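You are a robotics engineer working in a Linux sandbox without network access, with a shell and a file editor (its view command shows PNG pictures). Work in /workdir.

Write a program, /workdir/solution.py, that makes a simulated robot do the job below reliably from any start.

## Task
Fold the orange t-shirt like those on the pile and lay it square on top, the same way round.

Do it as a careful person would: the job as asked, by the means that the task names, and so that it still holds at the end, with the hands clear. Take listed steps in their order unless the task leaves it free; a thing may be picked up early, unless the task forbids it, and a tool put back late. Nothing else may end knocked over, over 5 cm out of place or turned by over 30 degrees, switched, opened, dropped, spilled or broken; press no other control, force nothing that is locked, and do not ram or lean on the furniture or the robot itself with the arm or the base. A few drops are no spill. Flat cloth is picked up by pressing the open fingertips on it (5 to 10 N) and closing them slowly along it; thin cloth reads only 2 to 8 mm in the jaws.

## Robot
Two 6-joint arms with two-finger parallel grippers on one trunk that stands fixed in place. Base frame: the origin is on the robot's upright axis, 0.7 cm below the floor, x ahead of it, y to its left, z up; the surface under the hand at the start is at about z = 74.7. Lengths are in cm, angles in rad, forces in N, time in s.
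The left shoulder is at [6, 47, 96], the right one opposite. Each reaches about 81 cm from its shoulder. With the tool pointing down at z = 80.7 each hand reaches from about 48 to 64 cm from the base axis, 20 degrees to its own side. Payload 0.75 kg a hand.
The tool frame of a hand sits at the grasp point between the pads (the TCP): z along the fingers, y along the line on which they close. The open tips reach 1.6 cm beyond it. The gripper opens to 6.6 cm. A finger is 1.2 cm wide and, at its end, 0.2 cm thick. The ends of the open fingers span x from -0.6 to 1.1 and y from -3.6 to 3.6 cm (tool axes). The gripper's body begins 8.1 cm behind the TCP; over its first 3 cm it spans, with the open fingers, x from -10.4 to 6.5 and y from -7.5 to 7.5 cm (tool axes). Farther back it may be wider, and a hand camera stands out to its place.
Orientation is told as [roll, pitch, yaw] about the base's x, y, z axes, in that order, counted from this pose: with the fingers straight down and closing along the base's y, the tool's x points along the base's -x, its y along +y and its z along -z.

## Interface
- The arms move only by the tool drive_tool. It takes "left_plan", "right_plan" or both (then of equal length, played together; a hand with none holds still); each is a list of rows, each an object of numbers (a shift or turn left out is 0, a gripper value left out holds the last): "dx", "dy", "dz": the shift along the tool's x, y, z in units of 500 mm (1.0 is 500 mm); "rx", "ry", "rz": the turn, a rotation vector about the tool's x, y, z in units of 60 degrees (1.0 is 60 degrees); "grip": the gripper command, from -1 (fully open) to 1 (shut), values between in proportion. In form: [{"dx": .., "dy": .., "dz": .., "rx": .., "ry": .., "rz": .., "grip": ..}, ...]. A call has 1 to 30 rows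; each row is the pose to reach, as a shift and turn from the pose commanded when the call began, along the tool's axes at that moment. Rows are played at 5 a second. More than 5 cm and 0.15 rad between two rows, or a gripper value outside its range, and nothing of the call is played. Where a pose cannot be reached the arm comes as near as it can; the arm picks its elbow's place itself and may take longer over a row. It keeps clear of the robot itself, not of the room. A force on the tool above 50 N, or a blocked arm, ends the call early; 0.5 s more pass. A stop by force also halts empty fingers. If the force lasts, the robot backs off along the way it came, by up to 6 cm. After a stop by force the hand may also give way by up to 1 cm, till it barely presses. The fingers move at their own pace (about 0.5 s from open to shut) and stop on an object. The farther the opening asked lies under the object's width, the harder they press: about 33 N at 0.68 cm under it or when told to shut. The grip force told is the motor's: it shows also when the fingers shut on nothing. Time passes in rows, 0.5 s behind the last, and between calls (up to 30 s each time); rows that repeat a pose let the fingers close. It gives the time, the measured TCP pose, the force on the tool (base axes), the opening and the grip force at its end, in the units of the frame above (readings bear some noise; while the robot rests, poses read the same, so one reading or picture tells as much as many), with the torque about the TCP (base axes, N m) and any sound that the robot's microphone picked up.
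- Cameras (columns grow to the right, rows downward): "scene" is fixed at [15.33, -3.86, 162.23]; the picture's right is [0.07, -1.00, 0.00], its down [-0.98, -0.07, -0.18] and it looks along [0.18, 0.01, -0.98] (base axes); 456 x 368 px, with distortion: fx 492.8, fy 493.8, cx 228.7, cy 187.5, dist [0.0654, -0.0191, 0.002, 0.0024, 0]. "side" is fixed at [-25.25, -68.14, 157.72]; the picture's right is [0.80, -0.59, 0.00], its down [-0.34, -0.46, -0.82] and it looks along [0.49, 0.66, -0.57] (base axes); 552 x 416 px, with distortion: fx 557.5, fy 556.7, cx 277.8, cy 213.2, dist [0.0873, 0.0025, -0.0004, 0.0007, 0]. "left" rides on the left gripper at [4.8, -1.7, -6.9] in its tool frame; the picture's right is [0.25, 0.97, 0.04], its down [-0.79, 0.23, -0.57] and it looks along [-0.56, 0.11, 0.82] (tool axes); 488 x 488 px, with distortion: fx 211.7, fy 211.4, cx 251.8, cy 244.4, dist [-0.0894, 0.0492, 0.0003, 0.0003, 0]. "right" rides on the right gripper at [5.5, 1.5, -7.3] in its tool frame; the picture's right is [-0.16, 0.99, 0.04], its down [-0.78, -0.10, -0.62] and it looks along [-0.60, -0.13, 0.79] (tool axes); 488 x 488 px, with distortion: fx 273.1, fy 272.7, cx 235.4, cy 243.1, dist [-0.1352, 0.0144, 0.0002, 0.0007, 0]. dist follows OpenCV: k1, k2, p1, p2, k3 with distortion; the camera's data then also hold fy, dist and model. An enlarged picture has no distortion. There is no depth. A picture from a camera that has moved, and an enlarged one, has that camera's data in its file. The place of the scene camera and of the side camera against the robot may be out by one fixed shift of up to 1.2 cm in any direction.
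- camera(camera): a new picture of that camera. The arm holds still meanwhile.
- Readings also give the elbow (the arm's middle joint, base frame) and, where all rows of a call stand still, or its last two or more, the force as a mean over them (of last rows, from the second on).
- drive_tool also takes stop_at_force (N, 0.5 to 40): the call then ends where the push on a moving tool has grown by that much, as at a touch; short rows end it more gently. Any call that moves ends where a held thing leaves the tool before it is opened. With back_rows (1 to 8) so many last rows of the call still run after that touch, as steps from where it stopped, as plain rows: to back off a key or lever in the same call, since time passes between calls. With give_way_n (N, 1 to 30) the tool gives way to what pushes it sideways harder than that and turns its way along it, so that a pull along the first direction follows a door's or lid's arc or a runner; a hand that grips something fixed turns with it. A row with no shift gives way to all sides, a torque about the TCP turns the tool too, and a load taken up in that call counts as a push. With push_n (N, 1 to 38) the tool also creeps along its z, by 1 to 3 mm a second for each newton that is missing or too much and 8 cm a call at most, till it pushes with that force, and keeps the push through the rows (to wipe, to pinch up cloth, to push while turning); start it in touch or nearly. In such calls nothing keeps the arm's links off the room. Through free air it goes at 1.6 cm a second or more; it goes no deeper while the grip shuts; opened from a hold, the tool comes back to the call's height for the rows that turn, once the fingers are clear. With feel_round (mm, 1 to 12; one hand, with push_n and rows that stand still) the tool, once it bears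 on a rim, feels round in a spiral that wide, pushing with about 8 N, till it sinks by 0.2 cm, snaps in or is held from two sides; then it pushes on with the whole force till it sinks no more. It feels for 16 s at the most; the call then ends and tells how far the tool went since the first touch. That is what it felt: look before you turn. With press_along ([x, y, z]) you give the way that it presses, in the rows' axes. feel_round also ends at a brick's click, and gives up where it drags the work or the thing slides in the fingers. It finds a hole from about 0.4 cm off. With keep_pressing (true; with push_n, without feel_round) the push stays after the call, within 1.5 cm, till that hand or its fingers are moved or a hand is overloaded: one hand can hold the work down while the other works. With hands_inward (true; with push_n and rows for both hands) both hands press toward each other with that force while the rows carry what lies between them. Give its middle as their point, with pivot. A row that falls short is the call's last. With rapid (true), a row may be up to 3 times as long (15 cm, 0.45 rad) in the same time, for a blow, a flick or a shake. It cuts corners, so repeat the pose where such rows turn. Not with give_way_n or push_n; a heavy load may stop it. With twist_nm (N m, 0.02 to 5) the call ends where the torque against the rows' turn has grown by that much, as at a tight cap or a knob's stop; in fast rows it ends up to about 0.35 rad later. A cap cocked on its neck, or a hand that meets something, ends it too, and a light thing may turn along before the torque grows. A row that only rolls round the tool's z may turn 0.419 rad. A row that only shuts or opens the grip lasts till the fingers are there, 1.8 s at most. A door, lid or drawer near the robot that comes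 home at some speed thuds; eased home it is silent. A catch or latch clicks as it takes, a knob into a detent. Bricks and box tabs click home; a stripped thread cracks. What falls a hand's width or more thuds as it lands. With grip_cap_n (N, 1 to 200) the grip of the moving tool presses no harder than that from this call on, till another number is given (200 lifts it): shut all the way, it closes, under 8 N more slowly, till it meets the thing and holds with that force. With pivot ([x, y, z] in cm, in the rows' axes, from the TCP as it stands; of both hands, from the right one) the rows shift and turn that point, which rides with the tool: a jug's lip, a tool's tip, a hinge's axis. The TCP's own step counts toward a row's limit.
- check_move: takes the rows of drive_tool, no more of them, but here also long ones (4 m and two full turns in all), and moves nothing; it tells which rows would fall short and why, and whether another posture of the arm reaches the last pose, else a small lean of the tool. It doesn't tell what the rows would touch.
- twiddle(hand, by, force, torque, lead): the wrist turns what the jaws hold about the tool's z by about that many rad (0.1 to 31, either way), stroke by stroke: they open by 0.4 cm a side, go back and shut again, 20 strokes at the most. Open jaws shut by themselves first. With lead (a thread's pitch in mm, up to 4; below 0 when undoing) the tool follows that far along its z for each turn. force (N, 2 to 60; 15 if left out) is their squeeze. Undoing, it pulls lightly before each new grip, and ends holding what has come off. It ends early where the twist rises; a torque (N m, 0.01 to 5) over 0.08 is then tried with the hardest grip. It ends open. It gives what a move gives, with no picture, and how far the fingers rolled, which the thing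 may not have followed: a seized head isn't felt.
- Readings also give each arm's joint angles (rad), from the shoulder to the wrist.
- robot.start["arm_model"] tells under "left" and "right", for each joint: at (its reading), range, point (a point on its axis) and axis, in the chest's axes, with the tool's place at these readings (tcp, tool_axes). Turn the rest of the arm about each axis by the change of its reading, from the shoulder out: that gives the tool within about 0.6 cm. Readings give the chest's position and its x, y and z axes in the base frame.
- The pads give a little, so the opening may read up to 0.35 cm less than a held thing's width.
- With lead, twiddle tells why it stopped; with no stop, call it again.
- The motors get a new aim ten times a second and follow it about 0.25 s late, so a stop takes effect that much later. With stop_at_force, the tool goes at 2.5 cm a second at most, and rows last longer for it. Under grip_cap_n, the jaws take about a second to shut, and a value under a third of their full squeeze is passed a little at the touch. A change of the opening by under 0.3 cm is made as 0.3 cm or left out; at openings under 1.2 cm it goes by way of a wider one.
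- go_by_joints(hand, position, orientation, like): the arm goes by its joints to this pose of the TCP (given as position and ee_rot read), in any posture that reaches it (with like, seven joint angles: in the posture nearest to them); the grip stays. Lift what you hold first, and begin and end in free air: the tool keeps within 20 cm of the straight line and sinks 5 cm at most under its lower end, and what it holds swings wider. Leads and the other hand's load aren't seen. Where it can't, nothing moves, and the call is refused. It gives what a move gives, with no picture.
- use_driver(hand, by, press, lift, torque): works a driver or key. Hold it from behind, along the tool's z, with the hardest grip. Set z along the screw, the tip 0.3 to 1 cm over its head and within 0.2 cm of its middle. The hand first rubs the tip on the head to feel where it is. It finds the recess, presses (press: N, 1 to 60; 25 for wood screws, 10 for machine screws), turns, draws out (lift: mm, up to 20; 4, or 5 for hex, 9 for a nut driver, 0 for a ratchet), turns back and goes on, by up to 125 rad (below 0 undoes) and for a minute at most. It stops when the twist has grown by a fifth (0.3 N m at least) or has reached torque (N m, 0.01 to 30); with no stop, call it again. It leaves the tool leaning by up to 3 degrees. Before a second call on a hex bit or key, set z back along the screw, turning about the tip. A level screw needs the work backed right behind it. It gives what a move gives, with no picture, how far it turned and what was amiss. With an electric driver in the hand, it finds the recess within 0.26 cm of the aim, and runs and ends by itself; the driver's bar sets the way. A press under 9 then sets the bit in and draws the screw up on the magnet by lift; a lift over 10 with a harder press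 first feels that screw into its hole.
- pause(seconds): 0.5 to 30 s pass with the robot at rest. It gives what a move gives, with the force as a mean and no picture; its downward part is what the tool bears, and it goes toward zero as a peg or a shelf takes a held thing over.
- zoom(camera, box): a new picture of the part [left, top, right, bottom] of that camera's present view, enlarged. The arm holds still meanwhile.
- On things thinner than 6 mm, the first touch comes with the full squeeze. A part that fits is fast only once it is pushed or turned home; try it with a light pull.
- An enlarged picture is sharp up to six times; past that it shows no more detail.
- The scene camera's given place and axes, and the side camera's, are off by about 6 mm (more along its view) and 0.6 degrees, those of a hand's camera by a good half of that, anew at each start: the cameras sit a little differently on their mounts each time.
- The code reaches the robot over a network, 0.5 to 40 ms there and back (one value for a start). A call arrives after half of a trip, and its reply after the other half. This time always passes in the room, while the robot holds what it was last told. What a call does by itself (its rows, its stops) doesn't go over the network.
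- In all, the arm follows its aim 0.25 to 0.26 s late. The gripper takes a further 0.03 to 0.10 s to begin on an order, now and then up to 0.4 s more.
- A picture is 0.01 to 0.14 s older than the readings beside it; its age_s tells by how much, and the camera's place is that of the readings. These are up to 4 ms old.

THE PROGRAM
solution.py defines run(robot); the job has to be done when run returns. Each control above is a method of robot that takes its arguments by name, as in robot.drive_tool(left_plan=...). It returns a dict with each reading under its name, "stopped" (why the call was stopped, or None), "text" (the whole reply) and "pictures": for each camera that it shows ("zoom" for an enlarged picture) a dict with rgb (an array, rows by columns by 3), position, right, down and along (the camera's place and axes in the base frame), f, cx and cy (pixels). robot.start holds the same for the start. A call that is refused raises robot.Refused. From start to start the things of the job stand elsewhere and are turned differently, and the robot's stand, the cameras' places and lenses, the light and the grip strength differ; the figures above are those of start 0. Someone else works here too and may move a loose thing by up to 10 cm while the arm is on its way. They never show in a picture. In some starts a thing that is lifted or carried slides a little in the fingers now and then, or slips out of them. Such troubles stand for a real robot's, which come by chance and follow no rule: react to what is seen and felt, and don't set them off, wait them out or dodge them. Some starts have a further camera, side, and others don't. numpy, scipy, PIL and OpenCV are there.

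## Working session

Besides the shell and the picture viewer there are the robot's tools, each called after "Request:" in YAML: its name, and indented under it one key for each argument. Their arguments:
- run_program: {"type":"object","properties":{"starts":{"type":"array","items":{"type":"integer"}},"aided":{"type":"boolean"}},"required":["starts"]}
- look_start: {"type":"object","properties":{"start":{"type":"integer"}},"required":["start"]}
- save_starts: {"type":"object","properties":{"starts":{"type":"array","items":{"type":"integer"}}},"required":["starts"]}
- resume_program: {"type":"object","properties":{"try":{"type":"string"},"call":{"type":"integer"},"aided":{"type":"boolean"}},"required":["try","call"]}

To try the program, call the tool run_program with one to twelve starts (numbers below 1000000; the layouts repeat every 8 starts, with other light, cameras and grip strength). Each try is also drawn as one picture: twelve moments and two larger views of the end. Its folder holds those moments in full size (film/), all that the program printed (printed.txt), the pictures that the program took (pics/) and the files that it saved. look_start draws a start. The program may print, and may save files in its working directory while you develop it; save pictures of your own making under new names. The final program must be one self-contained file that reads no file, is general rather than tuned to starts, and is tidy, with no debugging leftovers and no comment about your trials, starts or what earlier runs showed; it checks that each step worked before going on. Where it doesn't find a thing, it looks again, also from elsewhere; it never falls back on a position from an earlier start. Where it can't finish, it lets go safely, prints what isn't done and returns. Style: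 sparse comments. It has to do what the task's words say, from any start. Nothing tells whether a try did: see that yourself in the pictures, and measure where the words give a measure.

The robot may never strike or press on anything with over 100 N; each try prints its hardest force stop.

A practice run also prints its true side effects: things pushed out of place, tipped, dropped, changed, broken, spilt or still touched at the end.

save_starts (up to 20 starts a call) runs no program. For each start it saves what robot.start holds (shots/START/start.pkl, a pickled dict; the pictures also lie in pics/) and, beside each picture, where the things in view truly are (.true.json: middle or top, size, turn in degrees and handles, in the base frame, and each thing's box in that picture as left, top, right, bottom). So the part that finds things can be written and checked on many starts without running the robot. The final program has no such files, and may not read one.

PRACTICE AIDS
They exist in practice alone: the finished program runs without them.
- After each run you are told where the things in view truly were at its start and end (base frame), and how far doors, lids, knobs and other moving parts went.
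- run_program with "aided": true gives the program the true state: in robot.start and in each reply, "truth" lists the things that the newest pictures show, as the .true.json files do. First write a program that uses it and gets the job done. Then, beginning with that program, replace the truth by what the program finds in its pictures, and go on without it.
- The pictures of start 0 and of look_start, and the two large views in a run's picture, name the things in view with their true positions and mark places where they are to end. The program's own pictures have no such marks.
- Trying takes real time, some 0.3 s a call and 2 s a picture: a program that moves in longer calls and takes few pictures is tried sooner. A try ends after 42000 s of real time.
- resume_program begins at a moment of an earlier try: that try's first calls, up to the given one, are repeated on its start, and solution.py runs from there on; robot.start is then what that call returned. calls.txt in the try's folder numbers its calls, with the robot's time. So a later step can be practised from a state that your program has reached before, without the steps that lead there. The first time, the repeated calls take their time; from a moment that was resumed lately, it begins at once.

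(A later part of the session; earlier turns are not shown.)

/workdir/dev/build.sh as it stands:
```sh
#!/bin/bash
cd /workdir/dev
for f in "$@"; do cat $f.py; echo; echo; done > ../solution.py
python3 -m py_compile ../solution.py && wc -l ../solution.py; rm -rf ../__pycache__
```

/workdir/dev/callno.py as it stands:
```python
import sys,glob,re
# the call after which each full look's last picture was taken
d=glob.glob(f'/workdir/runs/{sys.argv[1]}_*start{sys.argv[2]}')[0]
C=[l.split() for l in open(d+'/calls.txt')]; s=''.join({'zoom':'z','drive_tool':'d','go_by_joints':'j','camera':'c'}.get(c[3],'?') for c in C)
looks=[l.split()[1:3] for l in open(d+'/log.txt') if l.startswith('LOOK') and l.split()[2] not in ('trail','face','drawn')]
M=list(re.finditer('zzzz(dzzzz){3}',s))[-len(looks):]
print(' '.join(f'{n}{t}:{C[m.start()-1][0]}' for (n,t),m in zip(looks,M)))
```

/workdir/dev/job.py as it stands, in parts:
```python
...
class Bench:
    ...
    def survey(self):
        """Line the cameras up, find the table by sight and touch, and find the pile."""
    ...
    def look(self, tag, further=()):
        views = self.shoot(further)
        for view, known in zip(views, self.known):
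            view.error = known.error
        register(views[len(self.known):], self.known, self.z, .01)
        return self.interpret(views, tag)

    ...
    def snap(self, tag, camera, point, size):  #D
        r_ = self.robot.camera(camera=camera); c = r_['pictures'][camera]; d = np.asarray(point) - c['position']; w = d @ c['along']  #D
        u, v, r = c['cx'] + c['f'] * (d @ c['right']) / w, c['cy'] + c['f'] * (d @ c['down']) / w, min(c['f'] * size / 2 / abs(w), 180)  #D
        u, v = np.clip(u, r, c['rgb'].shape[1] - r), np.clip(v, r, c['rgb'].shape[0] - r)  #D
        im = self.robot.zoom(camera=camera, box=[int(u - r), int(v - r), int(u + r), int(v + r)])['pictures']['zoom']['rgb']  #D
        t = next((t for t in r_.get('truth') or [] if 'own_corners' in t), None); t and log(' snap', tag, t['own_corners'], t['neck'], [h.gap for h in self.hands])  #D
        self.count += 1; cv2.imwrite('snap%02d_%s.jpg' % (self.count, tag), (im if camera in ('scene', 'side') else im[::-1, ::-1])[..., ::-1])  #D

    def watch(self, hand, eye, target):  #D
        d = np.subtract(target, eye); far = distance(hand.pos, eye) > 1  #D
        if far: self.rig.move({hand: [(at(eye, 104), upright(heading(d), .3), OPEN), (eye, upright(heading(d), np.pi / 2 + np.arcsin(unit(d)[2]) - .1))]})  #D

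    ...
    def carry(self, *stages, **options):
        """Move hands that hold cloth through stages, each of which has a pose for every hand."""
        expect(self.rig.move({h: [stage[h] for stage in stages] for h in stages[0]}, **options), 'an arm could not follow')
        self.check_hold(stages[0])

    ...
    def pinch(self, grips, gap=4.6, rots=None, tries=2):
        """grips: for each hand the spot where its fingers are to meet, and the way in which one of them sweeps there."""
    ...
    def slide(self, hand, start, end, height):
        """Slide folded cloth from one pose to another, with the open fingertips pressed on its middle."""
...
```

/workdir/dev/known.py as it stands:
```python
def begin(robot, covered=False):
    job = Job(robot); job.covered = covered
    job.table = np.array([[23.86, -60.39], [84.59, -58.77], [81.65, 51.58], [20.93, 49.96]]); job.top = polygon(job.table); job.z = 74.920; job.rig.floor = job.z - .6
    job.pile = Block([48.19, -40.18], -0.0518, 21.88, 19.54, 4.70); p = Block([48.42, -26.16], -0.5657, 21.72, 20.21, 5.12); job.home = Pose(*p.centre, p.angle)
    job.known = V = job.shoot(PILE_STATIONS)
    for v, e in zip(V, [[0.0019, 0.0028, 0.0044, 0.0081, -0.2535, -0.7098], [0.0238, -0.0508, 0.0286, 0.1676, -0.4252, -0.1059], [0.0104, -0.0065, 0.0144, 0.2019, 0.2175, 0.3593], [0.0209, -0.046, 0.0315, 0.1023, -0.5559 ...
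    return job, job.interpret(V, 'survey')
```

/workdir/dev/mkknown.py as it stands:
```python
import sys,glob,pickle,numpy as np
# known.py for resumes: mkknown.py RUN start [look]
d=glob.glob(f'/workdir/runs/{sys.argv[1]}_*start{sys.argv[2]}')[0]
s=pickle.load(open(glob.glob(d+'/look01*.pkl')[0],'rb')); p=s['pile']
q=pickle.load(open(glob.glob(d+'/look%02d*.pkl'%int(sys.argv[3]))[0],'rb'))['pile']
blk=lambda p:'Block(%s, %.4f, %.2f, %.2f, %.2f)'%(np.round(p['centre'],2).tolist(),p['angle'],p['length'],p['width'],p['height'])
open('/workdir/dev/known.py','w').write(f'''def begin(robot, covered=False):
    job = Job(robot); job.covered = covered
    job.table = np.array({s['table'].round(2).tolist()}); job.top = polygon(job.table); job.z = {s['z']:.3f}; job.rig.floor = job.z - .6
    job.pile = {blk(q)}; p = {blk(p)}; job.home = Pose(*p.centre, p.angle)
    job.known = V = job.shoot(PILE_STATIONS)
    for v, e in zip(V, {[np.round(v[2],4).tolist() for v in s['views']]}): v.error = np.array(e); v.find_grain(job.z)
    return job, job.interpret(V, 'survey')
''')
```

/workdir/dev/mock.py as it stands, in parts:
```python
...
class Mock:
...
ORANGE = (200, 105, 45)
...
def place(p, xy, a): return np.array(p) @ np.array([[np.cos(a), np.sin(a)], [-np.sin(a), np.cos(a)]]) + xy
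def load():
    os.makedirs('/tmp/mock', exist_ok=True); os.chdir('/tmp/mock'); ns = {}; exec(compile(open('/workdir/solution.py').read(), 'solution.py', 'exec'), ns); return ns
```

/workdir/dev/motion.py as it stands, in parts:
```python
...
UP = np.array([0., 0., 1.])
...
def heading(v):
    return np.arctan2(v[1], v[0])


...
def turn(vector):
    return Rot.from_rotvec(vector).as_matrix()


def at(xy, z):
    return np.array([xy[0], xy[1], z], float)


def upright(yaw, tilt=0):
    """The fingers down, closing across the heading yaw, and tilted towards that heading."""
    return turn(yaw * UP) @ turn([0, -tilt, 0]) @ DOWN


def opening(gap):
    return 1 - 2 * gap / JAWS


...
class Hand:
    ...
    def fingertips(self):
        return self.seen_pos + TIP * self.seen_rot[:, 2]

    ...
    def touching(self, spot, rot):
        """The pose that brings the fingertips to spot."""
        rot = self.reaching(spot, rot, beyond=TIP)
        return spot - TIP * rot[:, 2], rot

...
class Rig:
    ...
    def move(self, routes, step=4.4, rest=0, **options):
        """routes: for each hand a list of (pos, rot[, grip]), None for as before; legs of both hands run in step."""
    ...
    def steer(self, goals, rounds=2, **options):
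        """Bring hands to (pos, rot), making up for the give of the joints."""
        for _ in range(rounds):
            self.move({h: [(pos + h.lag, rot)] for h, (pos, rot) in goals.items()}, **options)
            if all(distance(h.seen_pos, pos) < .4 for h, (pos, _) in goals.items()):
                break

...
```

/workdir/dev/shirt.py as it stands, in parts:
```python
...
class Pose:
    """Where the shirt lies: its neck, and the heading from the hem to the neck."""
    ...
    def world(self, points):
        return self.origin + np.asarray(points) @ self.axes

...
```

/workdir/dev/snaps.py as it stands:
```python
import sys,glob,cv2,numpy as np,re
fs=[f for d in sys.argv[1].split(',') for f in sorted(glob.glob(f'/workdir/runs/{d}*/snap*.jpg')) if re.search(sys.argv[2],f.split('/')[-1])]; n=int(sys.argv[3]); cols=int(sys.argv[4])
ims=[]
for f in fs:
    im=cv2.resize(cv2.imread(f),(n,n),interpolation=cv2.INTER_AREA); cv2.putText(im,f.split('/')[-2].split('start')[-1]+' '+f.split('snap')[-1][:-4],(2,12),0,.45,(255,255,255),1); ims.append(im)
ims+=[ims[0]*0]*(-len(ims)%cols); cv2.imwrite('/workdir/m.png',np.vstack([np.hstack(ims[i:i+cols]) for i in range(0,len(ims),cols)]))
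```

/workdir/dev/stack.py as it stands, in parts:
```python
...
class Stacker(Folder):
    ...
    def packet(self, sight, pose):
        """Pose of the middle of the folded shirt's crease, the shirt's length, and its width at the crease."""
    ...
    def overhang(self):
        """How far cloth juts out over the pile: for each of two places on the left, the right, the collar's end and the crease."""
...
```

View /workdir/m1.png

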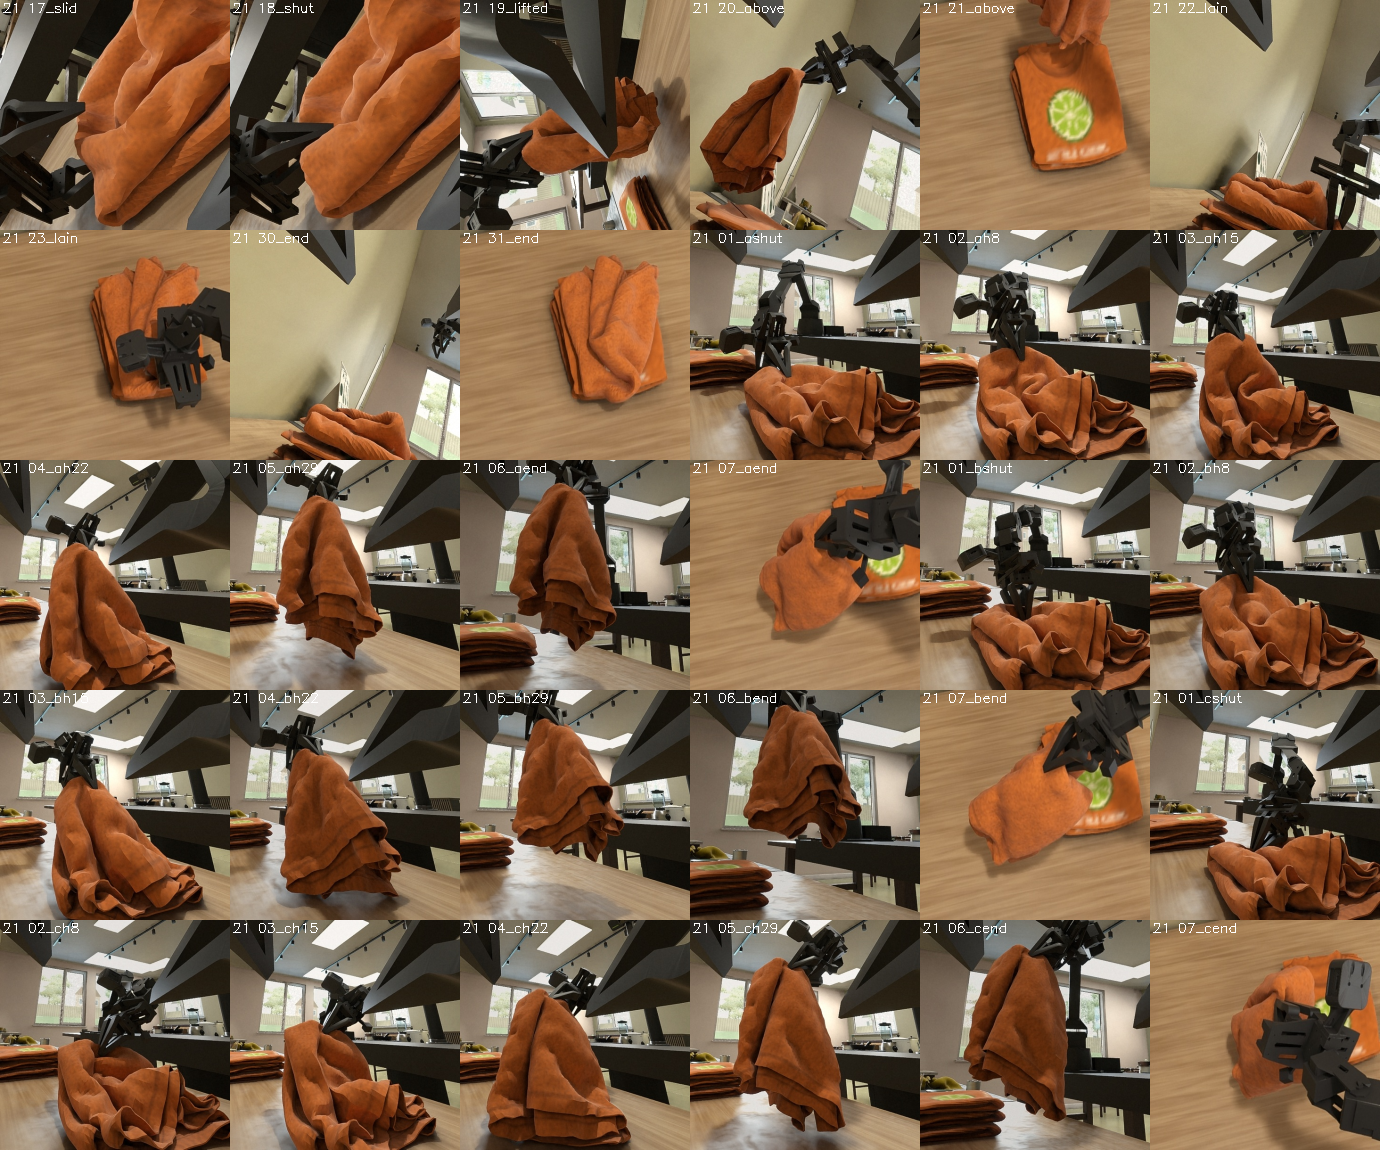

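View /workdir/m.png

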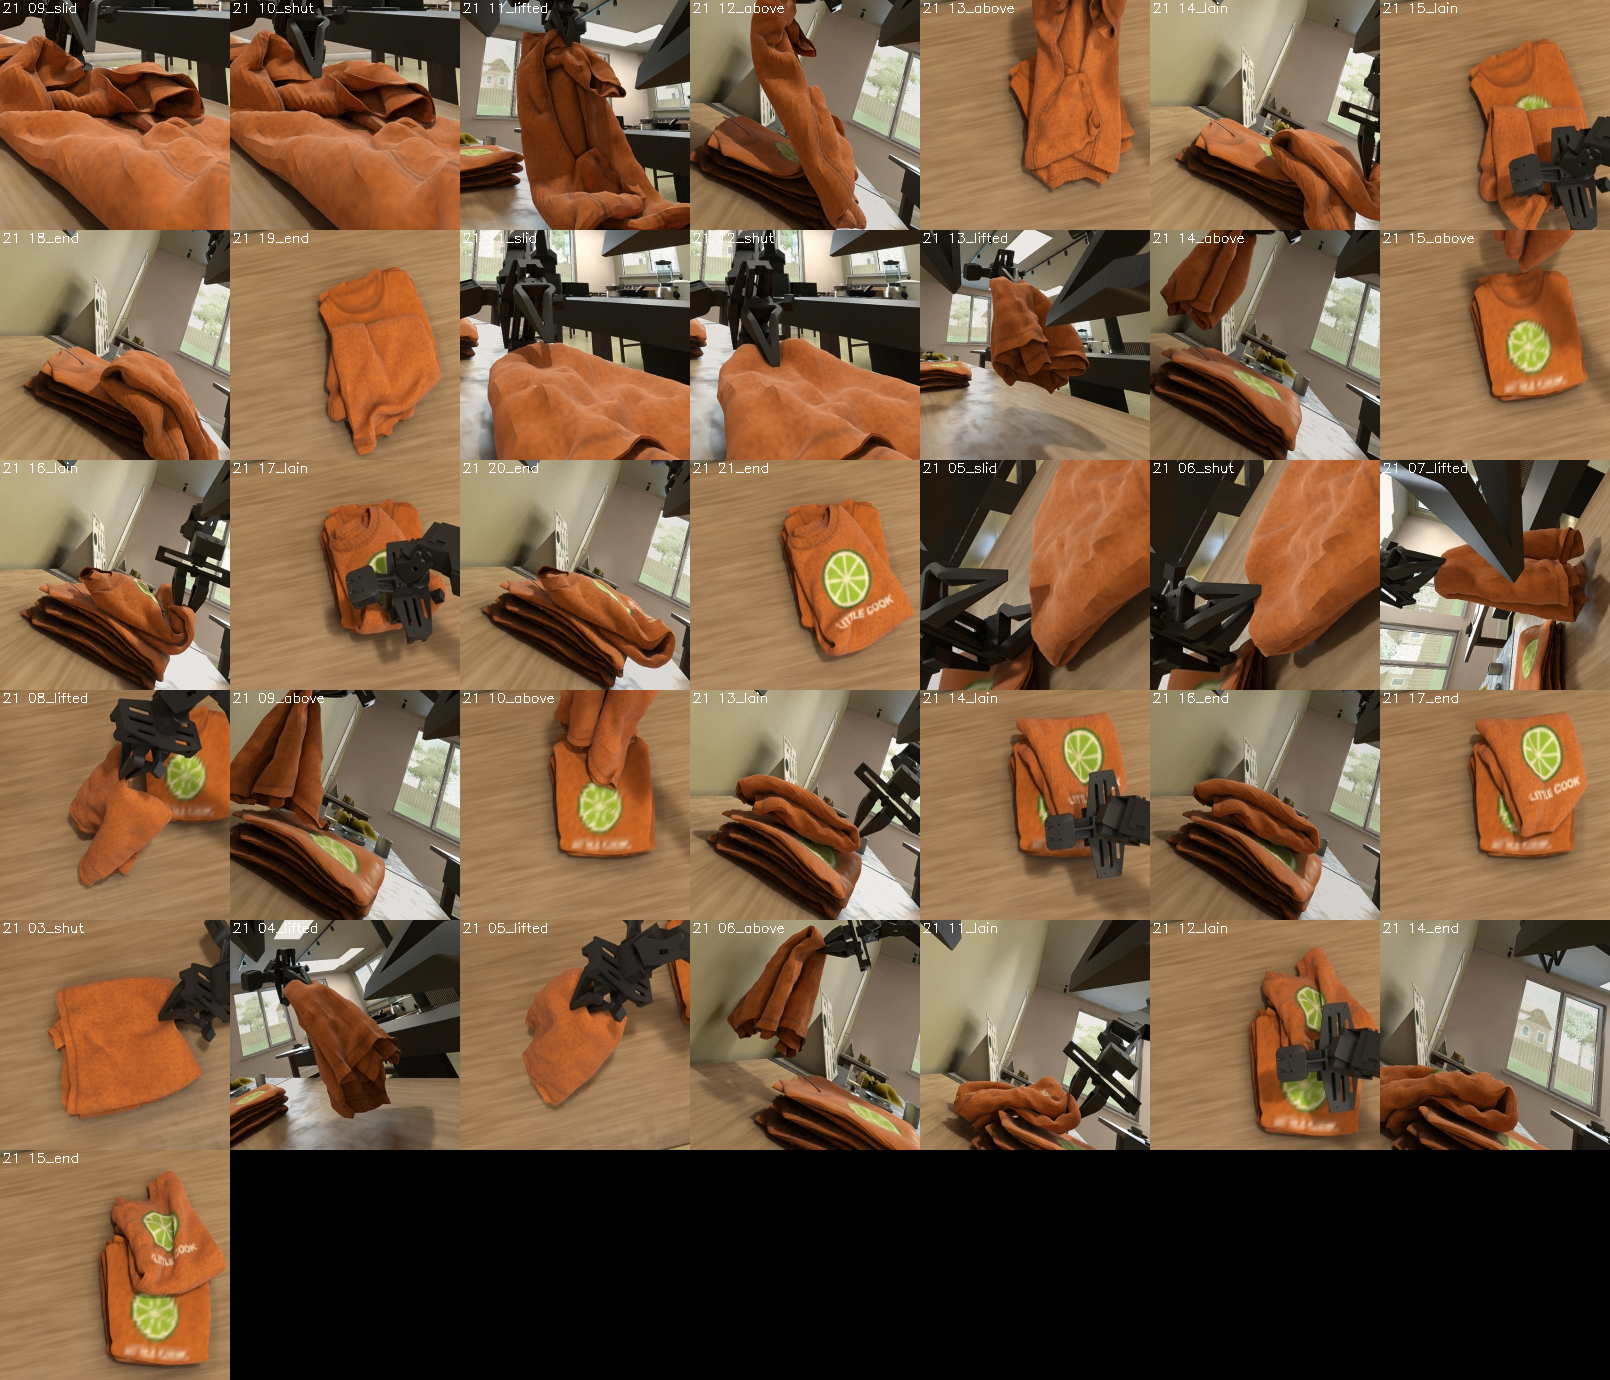

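```bash
cd /workdir/dev; python3 callno.py 041 89; cat ../runs/041_start89/log.txt | grep -n "^LOOK" | cut -c1-60; cat mock.py | head -90; cat t_full.py; cat t_mock.py
```

```text
1survey:3 2room:39 3open:73 5open:117 7open:160 9open:203 12open:239 13half:271 14strip:303 16packet:342 17packet:378 23top:425 24pushed:452 25pushed:485
20:LOOK 1 survey area 373 [[42.5, -13.1, 75.9], [45.7, -8.1,
37:LOOK 2 room area 374 [[42.5, -13.1, 75.9], [45.7, -8.1, 7
57:LOOK 3 open area 749 [[48.3, -5.7, 75.5], [41.6, -7.2, 74
68:LOOK 4 trail area 762 [[39.9, -24.6, 78.6], [40.5, -21.1,
104:LOOK 5 open area 944 [[46.3, -9.7, 74.9], [29.9, -22.3, 
116:LOOK 6 trail area 578 [[44.7, -2.9, 74.9], [49.3, -2.0, 
149:LOOK 7 open area 1325 [[44.6, -19.3, 74.9], [37.5, -14.0
160:LOOK 8 trail area 578 [[41.5, -17.4, 74.9], [38.0, -2.5,
196:LOOK 9 open area 1191 [[56.8, -19.9, 76.8], [58.9, 11.9,
216:LOOK 11 face area 1416 [[29.3, -14.0, 77.8], [29.4, 13.0
230:LOOK 12 open area 1725 [[26.0, -15.7, 76.1], [25.8, 15.8
269:LOOK 13 half area 1321 [[25.8, -15.5, 76.1], [27.3, 1.8,
306:LOOK 14 strip area 869 [[28.5, 1.4, 76.7], [27.2, 1.6, 7
325:LOOK 15 drawn area 513 [[24.8, 0.1, 96.8], [25.3, 2.3, 9
354:LOOK 16 packet area 458 [[56.0, -0.5, 77.0], [56.6, 1.0,
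374:LOOK 17 packet area 477 [[38.4, 32.0, 76.1], [36.5, 32.4
425:LOOK 23 top area 66 [[52.0, 2.1, 77.2], [47.6, -15.4, 80
449:LOOK 24 pushed area 36 [[55.1, -10.8, 77.1], [48.4, -27.
472:LOOK 25 pushed area 33 [[55.5, -11.5, 77.1], [48.4, -28.
"""Kinematic stand-in for the robot: only for catching Python errors and refused rows."""
import pickle, numpy as np, cv2, os, sys
from scipy.spatial.transform import Rotation as Rot
DOWN = np.diag([-1., 1., -1.])
sys.path.insert(0,'/workdir/dev'); from ik import ik, LIM
import traceback
def where(): return [f'{f.name}:{f.lineno}' for f in traceback.extract_stack() if f.filename=='solution.py' and f.name not in ('play','move','carry','run','main','steer')]
class Refused(Exception): pass
class Mock:
    Refused = Refused
    def __init__(self, k=0):
        self.start = pickle.load(open(f'/workdir/shots/{k}/start.pkl', 'rb')); s = self.start
        self.z = 74.2; self.clock = 0
        self.pose = {h: [np.array(s[h + '_position']), Rot.from_euler('xyz', s[h + '_ee_rot']).as_matrix() @ DOWN, -1.] for h in ('left', 'right')}
        self.mount = {}; self.q = {h: ik(h, *self.pose[h][:2]) for h in self.pose}; self.said = set()
        for h in self.pose:
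            p, R, _ = self.pose[h]; c = s['pictures'][h]
            self.mount[h] = {k: R.T @ (np.array(c[k]) - (p if k == 'position' else 0)) for k in ('position', 'right', 'down', 'along')}
        rng = np.random.default_rng(0); n = cv2.GaussianBlur(rng.normal(size=(1200, 1800)).astype('f4'), (0, 0), 9, sigmaY=2.); n /= n.std()
        self.wood = (np.array([200, 170, 120]) * (1 + .05 * n[..., None])).astype('f4')
        self.wood[~self.poly([[22, -60], [80, -60], [80, 48], [22, 48]])] = 60
        self.pile = np.array([48., -36]), .4
        self.shapes = []; self.tee = None; self.on_release = lambda: None
    def say(self, *a):
        k = (a[0], a[1], str(where()))
        if k not in self.said: self.said.add(k); print(*a, where())
    def px(self, p): return ((np.array([110, 90]) - np.asarray(p, float)) * 10)[..., ::-1]
    def poly(self, p):
        m = np.zeros((1200, 1800), 'u1'); cv2.fillPoly(m, [self.px(p).astype('i4')], 1); return m > 0
    def reply(self, **kw):
        r = dict(stopped=None, text='', clock=self.clock); r.update(kw)
        for h, (p, R, g) in self.pose.items():
            q = p.copy(); q[2] = max(q[2], self.z + 1.6 * -R[2, 2])
            r.update({h + '_position': q.tolist(), h + '_ee_rot': Rot.from_matrix(R @ DOWN.T).as_euler('xyz').tolist(), h + '_finger_gap': max(.4, 3.3 * (1 - g)), h + '_contact_force': [0, 0, 0]})
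        return r
    def drive_tool(self, left_plan=None, right_plan=None, **o):
        stopped = None; released = False
        if left_plan and right_plan: assert len(left_plan) == len(right_plan)
        for h, plan in (('left', left_plan), ('right', right_plan)):
            if not plan: continue
            assert 1 <= len(plan) <= 30
            p0, R0, g0 = self.pose[h]; sh = np.array([6, 47 if h == 'left' else -47, 96]); k = 3 if o.get('rapid') else 1
            for row in plan:
                p = p0 + R0 @ np.array([row['dx'], row['dy'], row['dz']]) * 50; R = R0 @ Rot.from_rotvec(np.array([row['rx'], row['ry'], row['rz']]) * np.pi / 3).as_matrix()
                assert np.linalg.norm(p - self.pose[h][0]) <= 5 * k and Rot.from_matrix(R.T @ self.pose[h][1]).magnitude() <= .15 * k and abs(row['grip']) <= 1, (h, p, self.pose[h][0], Rot.from_matrix(R.T @ self.pose[h][1]).magnitude())
                if np.linalg.norm(p - 20 * R[:, 2] - sh) > 60.2: self.say('out of reach', h, p)
                q = ik(h, p, R, self.q[h]); bad = (q < LIM[:, 0] + .02) | (q > LIM[:, 1] - [0, 0, 0, .1, .05, .1]) | (abs(q) > 2.95)
                if bad[[0, 1, 3, 4, 5]].any(): self.say('limit', h, np.flatnonzero(bad) + 1, p.round(), q.round(2))
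                if abs(q[4]) < .2: self.say('singular', h, p.round(), q.round(2))
                if abs(q - self.q[h]).max() > .6: self.say('fast', h, p.round(), q.round(2))
                self.q[h] = q
                self.pose[h] = [p, R, row['grip']]
                if o.get('stop_at_force') and p[2] < self.z + 1.6: stopped = 'force'; break
            released |= g0 > .9 and self.pose[h][2] < .5
        self.clock += len(left_plan or right_plan) * .2 + .5
        if released: self.on_release()
        return self.reply(stopped=stopped)
    def go_by_joints(self, hand, position, orientation):
        self.pose[hand][:2] = np.array(position), Rot.from_euler('xyz', orientation).as_matrix() @ DOWN; self.q[hand] = ik(hand, *self.pose[hand][:2]); return self.reply()
    def zoom(self, camera, box):
        c = dict(self.start['pictures'][camera])
        if camera in self.pose:
            p, R, _ = self.pose[camera]; c.update({k: R @ v + (p if k == 'position' else 0) for k, v in self.mount[camera].items()})
        w, h = 2 * (box[2] - box[0]), 2 * (box[3] - box[1]); f, cx, cy = 2 * c['f'], 2 * (c['cx'] - box[0]), 2 * (c['cy'] - box[1])
        u, v = np.meshgrid(np.arange(w), np.arange(h)); d = ((u - cx) / f)[..., None] * np.array(c['right']) + ((v - cy) / f)[..., None] * np.array(c['down']) + np.array(c['along']); e = np.array(c['position'])
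        def hit(z): return e[:2] + d[..., :2] * ((z - e[2]) / np.minimum(d[..., 2], -.01))[..., None]
        tex = self.wood.copy()
        for pts, col in self.shapes: tex[self.poly(pts)] = col
        q = self.px(hit(self.z)).astype('f4'); rgb = cv2.remap(tex, q[..., 0], q[..., 1], cv2.INTER_LINEAR, borderValue=(60, 60, 60))
        ce, a = self.pile; A = np.array([[np.cos(a), np.sin(a)], [-np.sin(a), np.cos(a)]])
        for hh in (0, 1.4, 2.8, 4.2, 5.6):
            l = (hit(self.z + hh) - ce) @ A.T; rgb[(abs(l) < [10.8, 9.7]).all(-1)] = (200, 105, 45)
        rgb[np.linalg.norm(l - [-3.6, 0], axis=-1) < 4.3] = (160, 200, 80)
        out = dict(rgb=rgb.clip(0, 255).astype('u1'), f=f, cx=cx, cy=cy, **{k: c[k] for k in ('position', 'right', 'down', 'along')})
        return self.reply(pictures={'zoom': out}, truth=[self.tee] if self.tee else [])
    def camera(self, camera):
        r = self.zoom(camera, [0, 0, 244, 244]); r['pictures'][camera] = r['pictures']['zoom']; return r
ORANGE = (200, 105, 45)
HALF = np.array([[0, 5.5], [-3.5, 15], [-9, 23.5], [-17, 19], [-15, 15.5], [-43, 16]]); FLAT = np.vstack([HALF, HALF[::-1] * [1, -1]])
DIAG = np.vstack([HALF, [[-15, -16], [-9, -23.5], [-3.5, -15], [0, -5.5]]])
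def place(p, xy, a): return np.array(p) @ np.array([[np.cos(a), np.sin(a)], [-np.sin(a), np.cos(a)]]) + xy
def load():
    os.makedirs('/tmp/mock', exist_ok=True); os.chdir('/tmp/mock'); ns = {}; exec(compile(open('/workdir/solution.py').read(), 'solution.py', 'exec'), ns); return ns
import sys; sys.path.insert(0,'/workdir/dev')
from mock import *
ns=load(); J=ns['Job']
H=ns['HALF']; F=np.vstack([H,H[::-1]*[1,-1]])
A=F.copy(); A[:,1]=A[:,1].clip(None,9.5); B=A.copy(); B[:,1]=B[:,1].clip(-9.5); P=B.copy(); P[:,0]=P[:,0].clip(-22.6); T=F.copy(); T[:,0]=T[:,0].clip(None,-14)
D=np.vstack([H[:7],[[-14,-26.3]],H[2::-1]*[1,-1]])
PILES=list(zip([(49.4,-36.4),(48.4,-26.4),(41.8,-33.2),(47,-44.6),(38.6,-38),(53.8,-19.7),(50.9,-34.5),(42.7,-45.1)], [24,-36,41,-83,48,-2,18,33]))
def state(poly):
    m.shapes=[(np.array(poly,float),ORANGE)] if poly is not None else []; m.tee=dict(name='orange t-shirt',top_z=76,corners=[[0,0,0]],own_corners=[],neck=[49,39,0],lies_open=.5)
def after(name,then):
    f=getattr(J,name)
    def g(self,*a,**k):
        r=f(self,*a,**k); then(self,*a); return r
    setattr(J,name,g)
after('trail',lambda s,h,*a: state(np.array([[40,-6],[48,6],[46,24],[34,24],[33,6]])*[1,h.side]))
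def taut(s):
    m.n+=1; state(place((D-D[6])*[1,-1],[28.5,-26],.65) if m.n==1 else place(T,[14.5,0],np.pi))
after('lay_taut',taut)
def hem(s):
    m.k+=1; state(place(F,[73,m.y],m.a))
    if m.k==1: m.shapes.append((np.array([[58+4*np.cos(a),4*np.sin(a)] for a in np.arange(0,6.2,.3)]),(160,200,80)))
after('lay_by_hem',hem)
f0=J.look
def lk(self,tag,*a):
    if tag=='across': state([[27,-5],[57,-5],[56,25],[28,25]])
    return f0(self,tag,*a)
J.look=lk
after('fold_side',lambda s,si,p,sign,*a: state(place(A if sign>0 else B,[73,m.y],m.a)))
after('fold_hem',lambda s,*a: state(place(P,[60,m.y],m.a)))
def sl(self,hand,a,b,h):
    if hand.side<0: m.pile=(b.origin-2*ns['unit'](b.origin-a.origin),b.angle)
    else: state(place(P,b.world([11.3,0]),b.angle))
after('slide',sl)
after('lay_on_pile',lambda s,*a: state(None))
after('push_pile',lambda s,*a: setattr(m,'pile',(s.pile.centre*1.,s.pile.angle)))
for k in map(int,sys.argv[1]):
    print('layout',k); m=Mock(); m.n=m.k=0; m.y=2*(k%3-1); m.a=.04*(k%3-1); m.pile=np.array(PILES[k][0]),np.radians(PILES[k][1]); state([[40,0],[56,2],[58,18],[42,20]]); ns['run'](m)
import sys; sys.path.insert(0,'/workdir/dev')
from mock import *
ns=load(); m=Mock()
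H=ns['HALF']; F=np.vstack([H,H[::-1]*[1,-1]])
def state(poly):
    m.shapes=[(poly,ORANGE)] if poly is not None else []; m.tee=dict(name='orange t-shirt',top_z=76,corners=[[0,0,0]],own_corners=[],neck=[49,39,0],lies_open=.5)
A=F.copy(); A[:,1]=A[:,1].clip(None,9.5); B=A.copy(); B[:,1]=B[:,1].clip(-9.5); P=B.copy(); P[:,0]=P[:,0].clip(-22.6)
S=dict(laid=place(F,[40,38.5],1.55),near=place(A,[40,38.5],1.55),far=place(B,[40,38.5],1.55),hem=place(P,[39,24],1.55),shoved=place(P,[39,26],1.55),top=None)
state(place(F,[51 if len(sys.argv)<2 else 44,39],1.5))
for name in ('look','glance'):
    def lk(self,tag,*a,f=getattr(ns['Bench'],name)):
        if tag in S: state(S[tag])
        return f(self,tag,*a)
    setattr(ns['Bench'],name,lk)
m.start["clock"]=float(sys.argv[1]) if len(sys.argv)>1 else 0; ns["run"](m)
```

```bash
cd /workdir/dev; python3 mkknown.py 041 89 16; cat known.py | cut -c1-200 | head -4; cat > exp.py <<'F'
def main(robot):
    job, sight = begin(robot); L, R = job.hands; rig = job.rig; z = job.z
    crease, length, width = job.packet(sight, Pose(0, 0, 0))
    goal = Pose(44, 6, -2.2)
    job.slide(L, Pose(*crease.world([length / 2, 0]), crease.angle), goal, 2.2)
    crease, length, width = job.packet(job.look('turned'), goal)
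    way = -crease.axes[0]; facing = heading(way); pile = job.pile
    def held(xy, height, facing, lean):
        return R.touching(at(xy, z + height), upright(facing, lean) @ turn(-np.pi / 2 * UP))
    job.watch(L, (24, 24, 88), (38, -2, 82))
    def see(tag, size=30): job.snap(tag, 'left', at(R.fingertips, max(R.fingertips[2] - 9, z + 3)), size)
    spot = crease.world([length - 6, 0])
    see('before')
    job.pinch({R: (spot, way)}, 6.4, {R: held(spot, 0, facing, .2)[1]}, tries=1)
    see('shut')
    for d, h in ((2, 7), (7, 15), (8, 28)):
        job.carry({R: held(spot + d * way, h, facing, 0)}, step=2); see('h%d' % h, 34)
    job.snap('hung', 'scene', R.fingertips - 8 * UP, 36)
    job.watch(L, (44, 4, 90), at(pile.centre, z + 12))
    drop = length - 6
    def over(a, h, lean=0): return {R: held(pile.centre + a * pile.axes[0], pile.height + h, pile.angle, lean)}
    def see(tag): job.snap(tag, 'left', at(pile.centre, z + 13), 36)
    a0 = 1.5 - length / 2
    job.carry(over(a0, drop + 4), step=2.5)
    rig.steer(over(a0, drop + 1), step=2, rest=1); see('above')
    for t in (.35, .8, 1.15, 1.42):
        rig.steer(over(a0 + (drop - 1.3) * np.sin(t), (drop - 1.3) * np.cos(t) + t * .8, -.4 * t), 1, step=1.5); see('t%.1f' % t)
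    job.snap('lain', 'scene', at(pile.centre, z + 8), 36)
    rig.move({R: [(None, None, opening(3)), (R.pos + at(8 * pile.axes[0], .5), None)]}, step=1)
    see('wiped')
    rig.move({R: [(R.pos + 10 * UP, None)]})
    job.covered = True
    job.overhang(); job.snap('end', 'scene', at(pile.centre, z + 8), 36); job.snap('end', 'right', at(pile.centre, z + 8), 36)
F
./build.sh motion vision scene shirt job unfold fold stack main known shim exp
cat > t_exp.py <<'F'
import sys; sys.path.insert(0,'/workdir/dev')
from mock import *
ns=load(); m=Mock(); J=ns['Job']
H=ns['HALF']; F=np.vstack([H,H[::-1]*[1,-1]])
def state(poly):
    m.shapes=[(poly,ORANGE)] if poly is not None else []; m.tee=dict(name='orange t-shirt',top_z=76,corners=[[0,0,0]],own_corners=[],neck=[49,39,0],lies_open=.5)
A=F.copy(); A[:,1]=A[:,1].clip(None,9.5); B=A.copy(); B[:,1]=B[:,1].clip(-9.5); P=B.copy(); P[:,0]=P[:,0].clip(-22.6)
def after(name,then):
    f=getattr(J,name)
    def g(self,*a,**k):
        r=f(self,*a,**k); then(self,*a); return r
    setattr(J,name,g)
def sl(self,hand,a,b,h):
    if h>4: m.pile=(b.origin-2*ns['unit'](b.origin-a.origin),b.angle)
    else: state(place(P,b.world([11.3,0]),b.angle))
after('slide',sl)
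def begin(robot):
    j=J(robot); return j,j.survey()
ns['begin']=begin; m.pile=np.array([48.,-41]),0.
state(place(P,[60,0],0) if sys.argv[1]=='p' else place(F,[73,0],0)); ns['run'](m)
F
python3 t_exp.py p; tail -3 /tmp/mock/log.txt
```

```text
def begin(robot, covered=False):
    job = Job(robot); job.covered = covered
    job.table = np.array([[23.08, -60.25], [83.1, -58.66], [80.21, 50.76], [20.19, 49.17]]); job.top = polygon(job.table); job.z = 74.920; job.rig.floor = job.z - .6
    job.pile = Block([47.22, -41.88], -0.0533, 22.33, 19.95, 4.65); p = Block([47.81, -26.25], -0.5933, 21.81, 20.37, 5.16); job.home = Pose(*p.centre, p.angle)
1511 ../solution.py
fast left [28. 24. 94.] [-0.56 -0.37  2.66 -1.54  0.4   1.88] ['watch:864']
limit left [6] [29. 24. 88.] [-0.43  0.23  2.83 -2.48  1.21  3.09] ['watch:864']
 snap end [] [49, 39, 0] [6.6, 6.6]
 snap end [] [49, 39, 0] [6.6, 6.6]
real 23.558913946151733
```

```bash
cd /workdir/dev; grep -c side ../runs/041_start89/calls.txt; ls ../runs/041_start89/pics | head -5; sed -i 's/job.watch(L, (24, 24, 88), (38, -2, 82))/job.watch(L, (40, 26, 91), (40, 0, 82))/' exp.py; sed -i "s/    def see(tag, size=30): job.snap(tag, 'left', at(R.fingertips, max(R.fingertips\[2\] - 9, z + 3)), size)/    def see(tag, size=30): [job.snap(tag, c, at(R.fingertips, max(R.fingertips[2] - 9, z + 3)), size) for c in ('left', 'scene')]/" exp.py; ./build.sh motion vision scene shirt job unfold fold stack main known shim exp; python3 t_exp.py p; tail -3 /tmp/mock/log.txt
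```

```text
0
000_left.json
000_left.png
000_right.json
000_right.png
000_scene.json
1511 ../solution.py
 snap end [] [49, 39, 0] [6.6, 6.6]
 snap end [] [49, 39, 0] [6.6, 6.6]
real 25.633787631988525
```

Request:
resume_program:
  try: "041_start89"
  call: 342
  aided: true

```text
start 89: the program ran to its end; ended at 454 s after 133 calls; force stops 1, the hardest at 50 N; side effects: tee pile was pushed out of place; picture: runs/042_start89/film.png
truly, at the start (base frame, cm): orange t-shirt middle [43.9, 1.9, 77.3], its own corners (two of the hem, then the upper outer ends) [[42.5, -13.1, 75.9], [45.7, -8.1, 75.0], [44.4, -4.9, 74.8], [36.4, 12.9, 74.8]], the middle of its top edge [54.6, 3.9, 75.9], 23% lying open; folded orange t-shirt middle [48.4, -26.4, 79.7]; folded orange t-shirt middle [48.0, -26.9, 77.6]; folded orange t-shirt middle [48.8, -26.7, 75.7]
truly, at the end (base frame, cm): orange t-shirt middle [44.9, -39.8, 83.0], its own corners (two of the hem, then the upper outer ends) [[53.2, -41.8, 81.9], [54.7, -45.2, 83.2], [46.1, -42.1, 82.1], [44.7, -38.5, 84.4]], the middle of its top edge [51.5, -44.1, 83.0], 20% lying open
```

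```bash
cd /workdir/dev; grep -v "cmd \[ *3[047]\.[ 5] \|cmd \[ *4[14]\. " ../runs/042_start89/log.txt | cut -c1-260 | grep -v "^ snap"; python3 snaps.py 042 . 260 6
```

```text
VAR 825 /workdir/runs/042_start89
start keys ['stopped', 'text', 'clock', 'left_position', 'left_ee_rot', 'left_contact_force', 'left_torque', 'left_finger_gap', 'left_finger_force', 'left_joint angles', 'left_elbow', 'right_position', 'right_ee_rot', 'right_contact_force', 'right_torque', 'ri
  r t364.6 (1s) cmd [ 30. -45. 112.] err [-0.1  0.1 -0.2] F [ 0.2  0.5 -2.9] gap 6.58 
  r t368.3 (1s) cmd [ 34. -21. 119.] err [ 0.1 -0.1 -0.8] F [-7.1 -6.4 -8.3] gap 6.58 
  r t374.6 (1s) cmd [ 36. -46. 119.] err [ 0.4  0.1 -0.5] F [6.  0.8 6.3] gap 6.58 
pile [ 47.21 -41.76] -3 [22.15 20.15  4.87]
LOOK 1 survey area 459 [[56.0, -0.5, 77.0], [56.6, 1.0, 75.9], [49.5, 1.0, 76.3], [47.3, -1.2, 77.2]] [59.9, -0.6, 75.1] 0.27 real 1230
 slabs [[48.0, -42.5], [47.8, -42.2], [48.3, -41.1]]
packet [48.04  0.39] -2.93640870004547 size 23.8 20.3 fill 0.95 [[10.8, 12.0, 11.8, 11.7, 11.7, 11.9, 12.1, 10.7], [-11.5, -11.7, -11.8, -11.8, -11.9, -11.9, -12.0, -12.1]] [[9.9, 10.0, 10.2, 10.2, 10.2, 10.3, 10.2, 10.4], [-9.3, -9.6, -9.7, -9.9, -10.2, -10.5
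  l t379.8 (3s) cmd [48.1  0.6 82.2] err [-0.1  0.5 -0.8] F [-0.6  1.1  1.9] gap 6.56 
  l t380.5 (3s) cmd [48.2  0.1 80.1] err [-0.3  0.8 -1.2] F [-9.4 10.3  1.5] gap 6.54 
  l t381.4 (8s) cmd [48.4 -0.2 80.4] err [-0.2  0.7 -1.3] F [-8.5 10.9  1.1] gap 6.56 
  l t387.0 (74s) cmd [44.3  5.2 79.2] err [ 0.1 -0.4 -2.1] F [ 6.9 -8.4  6.8] gap 6.54 {'push_n': 4}
  l t389.0 (19s) cmd [44.4  4.7 90.3] err [-0.3  0.2 -3.5] F [ 1.3 -0.6 -3.2] gap 6.56 
  r t394.7 (3s) cmd [ 30. -45. 112.] err [ 0.2 -0.1 -0.3] F [ 4.8 -1.3  3.2] gap 6.58 
  r t397.6 (1s) cmd [ 34. -21. 119.] err [ 0.1 -0.  -0.9] F [-6.2 -7.  -8. ] gap 6.58 
LOOK 2 turned area 480 [[42.6, -3.2, 76.6], [44.0, -4.2, 75.5], [45.4, 2.7, 76.0], [43.8, 5.5, 76.9]] [42.2, -7.3, 75.1] 0.28 real 1350
 slabs [[48.0, -42.5], [47.8, -42.2], [48.3, -41.1]]
packet [45.27  4.33] -103.5314273023 size 24.7 21.3 fill 0.91 [[12.1, 12.3, 13.0, 12.2, 11.8, 11.6, 11.3, 11.1], [-10.8, -11.2, -11.6, -12.2, -12.7, -13.1, -13.5, -13.6]] [[8.8, 9.5, 10.0, 10.5, 11.1, 11.5, 11.9, 11.7], [-11.2, -11.0, -10.8, -10.7, -10.5, -10.
  l t406.6 (3s) cmd [40. 26. 91.] err [-0.1 -0.1 -0.3] F [ 0.6 -0.7  2.1] gap 6.56 
pinch right [42.92 -1.61] 76 [-11.   0. 166.]
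  r t412.5 (3s) cmd [41.6 -7.1 81.3] err [ 0.  -0.4 -0.5] F [2.  0.5 1.8] gap 6.58 
  r t413.2 (3s) cmd [42.  -4.8 78.5] err [-0.7 -0.7 -0.9] F [-7.2 -7.4  2.3] gap 6.58 
  r t414.1 (7s) cmd [42.7 -4.4 78.9] err [-0.7 -0.4 -1. ] F [-6.2 -7.6  1.3] gap 6.58 
  r t416.6 (23s) cmd [43.5 -1.4 78.3] err [ 0.3 -0.2 -1.7] F [-6.7 -9.9  8.8] gap 0.72 {'push_n': 6}
  r t418.3 (14s) cmd [43.3  0.2 83.5] err [-0.2 -0.5 -1.9] F [ -9.4 -12.1  -0.3] gap 0.43 
  r t420.1 (12s) cmd [44.2  4.7 91.4] err [-0.2 -0.5 -3.9] F [ 3.1  4.5 -3.6] gap 0.43 
  r t422.2 (14s) cmd [ 44.3   5.4 104.2] err [ 0.1 -0.1 -4.3] F [ 0.   0.3 -4.1] gap 0.43 
  l t424.3 (12s) cmd [42.2 11.5 98.7] err [-0. -0. -0.] F [ 3.8 -5.2  2.8] gap 6.56 
  ! stopped in row 7 (right hand): the force on the tool passed its limit at 50 N (the readings are from after the stop) (hand on the other arm); the commanded pose is now the measured one ['left hand out of reach, approached as far as the arm can: row 6 (row 
  r t428.6 (42s) cmd [ 36.4 -41.1 104.1] err [-0.   0.2 -1.5] F [6.8 2.4 1.3] gap 0.41 
  r t429.6 (7s) cmd [ 36.4 -41.3 102.6] err [-0.2  0.1 -1.2] F [4.2 0.7 1.3] gap 0.41 
  r t431.3 (16s) cmd [ 42.8 -41.5  99.2] err [-0.7 -0.2 -1.7] F [-7.3 -0.5 -3.1] gap 0.41 
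  r t433.2 (19s) cmd [ 50.1 -41.7  95.8] err [-0.7 -0.3 -1.9] F [-11.1  -0.6  -0.9] gap 0.41 
  r t434.6 (13s) cmd [ 53.7 -41.8  91.2] err [-0.8 -0.4 -2. ] F [-13.7  -0.6  -1.6] gap 0.41 
  r t435.9 (10s) cmd [ 55.2 -41.7  86.9] err [-1.1 -0.6 -2. ] F [-14.3  -1.    1.1] gap 0.41 
  r t439.2 (28s) cmd [ 63.2 -42.2  87.4] err [-1.  -0.6 -3.7] F [18.   0.5 -2.9] gap 3.01 
  r t440.4 (4s) cmd [ 63.2 -42.2  97.4] err [-0.6 -0.5 -4.2] F [-0.3 -0.6 -3.6] gap 3.01 
  r t444.6 (2s) cmd [ 30. -45. 112.] err [ 0.3  0.2 -0.9] F [ 3.8 -0.7  3.4] gap 6.58 
  r t448.3 (1s) cmd [ 34. -21. 119.] err [ 0.  -0.1 -0.7] F [-6.8 -6.  -9.6] gap 6.58 
follow 0.6878727634194831 21.633831355010784 19.771813683526123 6.019706749485902
LOOK 21 top area 0 [[53.2, -41.8, 81.9], [54.7, -45.2, 83.2], [46.1, -42.1, 82.1], [44.7, -38.5, 84.4]] [51.5, -44.1, 83.0] 0.2 real 1624
 slabs [[48.0, -42.6], [47.8, -42.2], [48.3, -41.1]]
 true [[-12.1, 0.1], [6.2, -6.1], [10.0, 7.9], [-10.9, 11.8]] pile [[-9.3, -9.5], [9.7, -8.9], [11.5, 9.2], [-9.7, 7.3]] neck [ 3.58 -1.29] thick 7.6
overhang [[2.1, 1.5], [-1.0, -0.5], [0.6, -0.7], [1.1, 0.6]] lime []
real 1627.7400915622711
```

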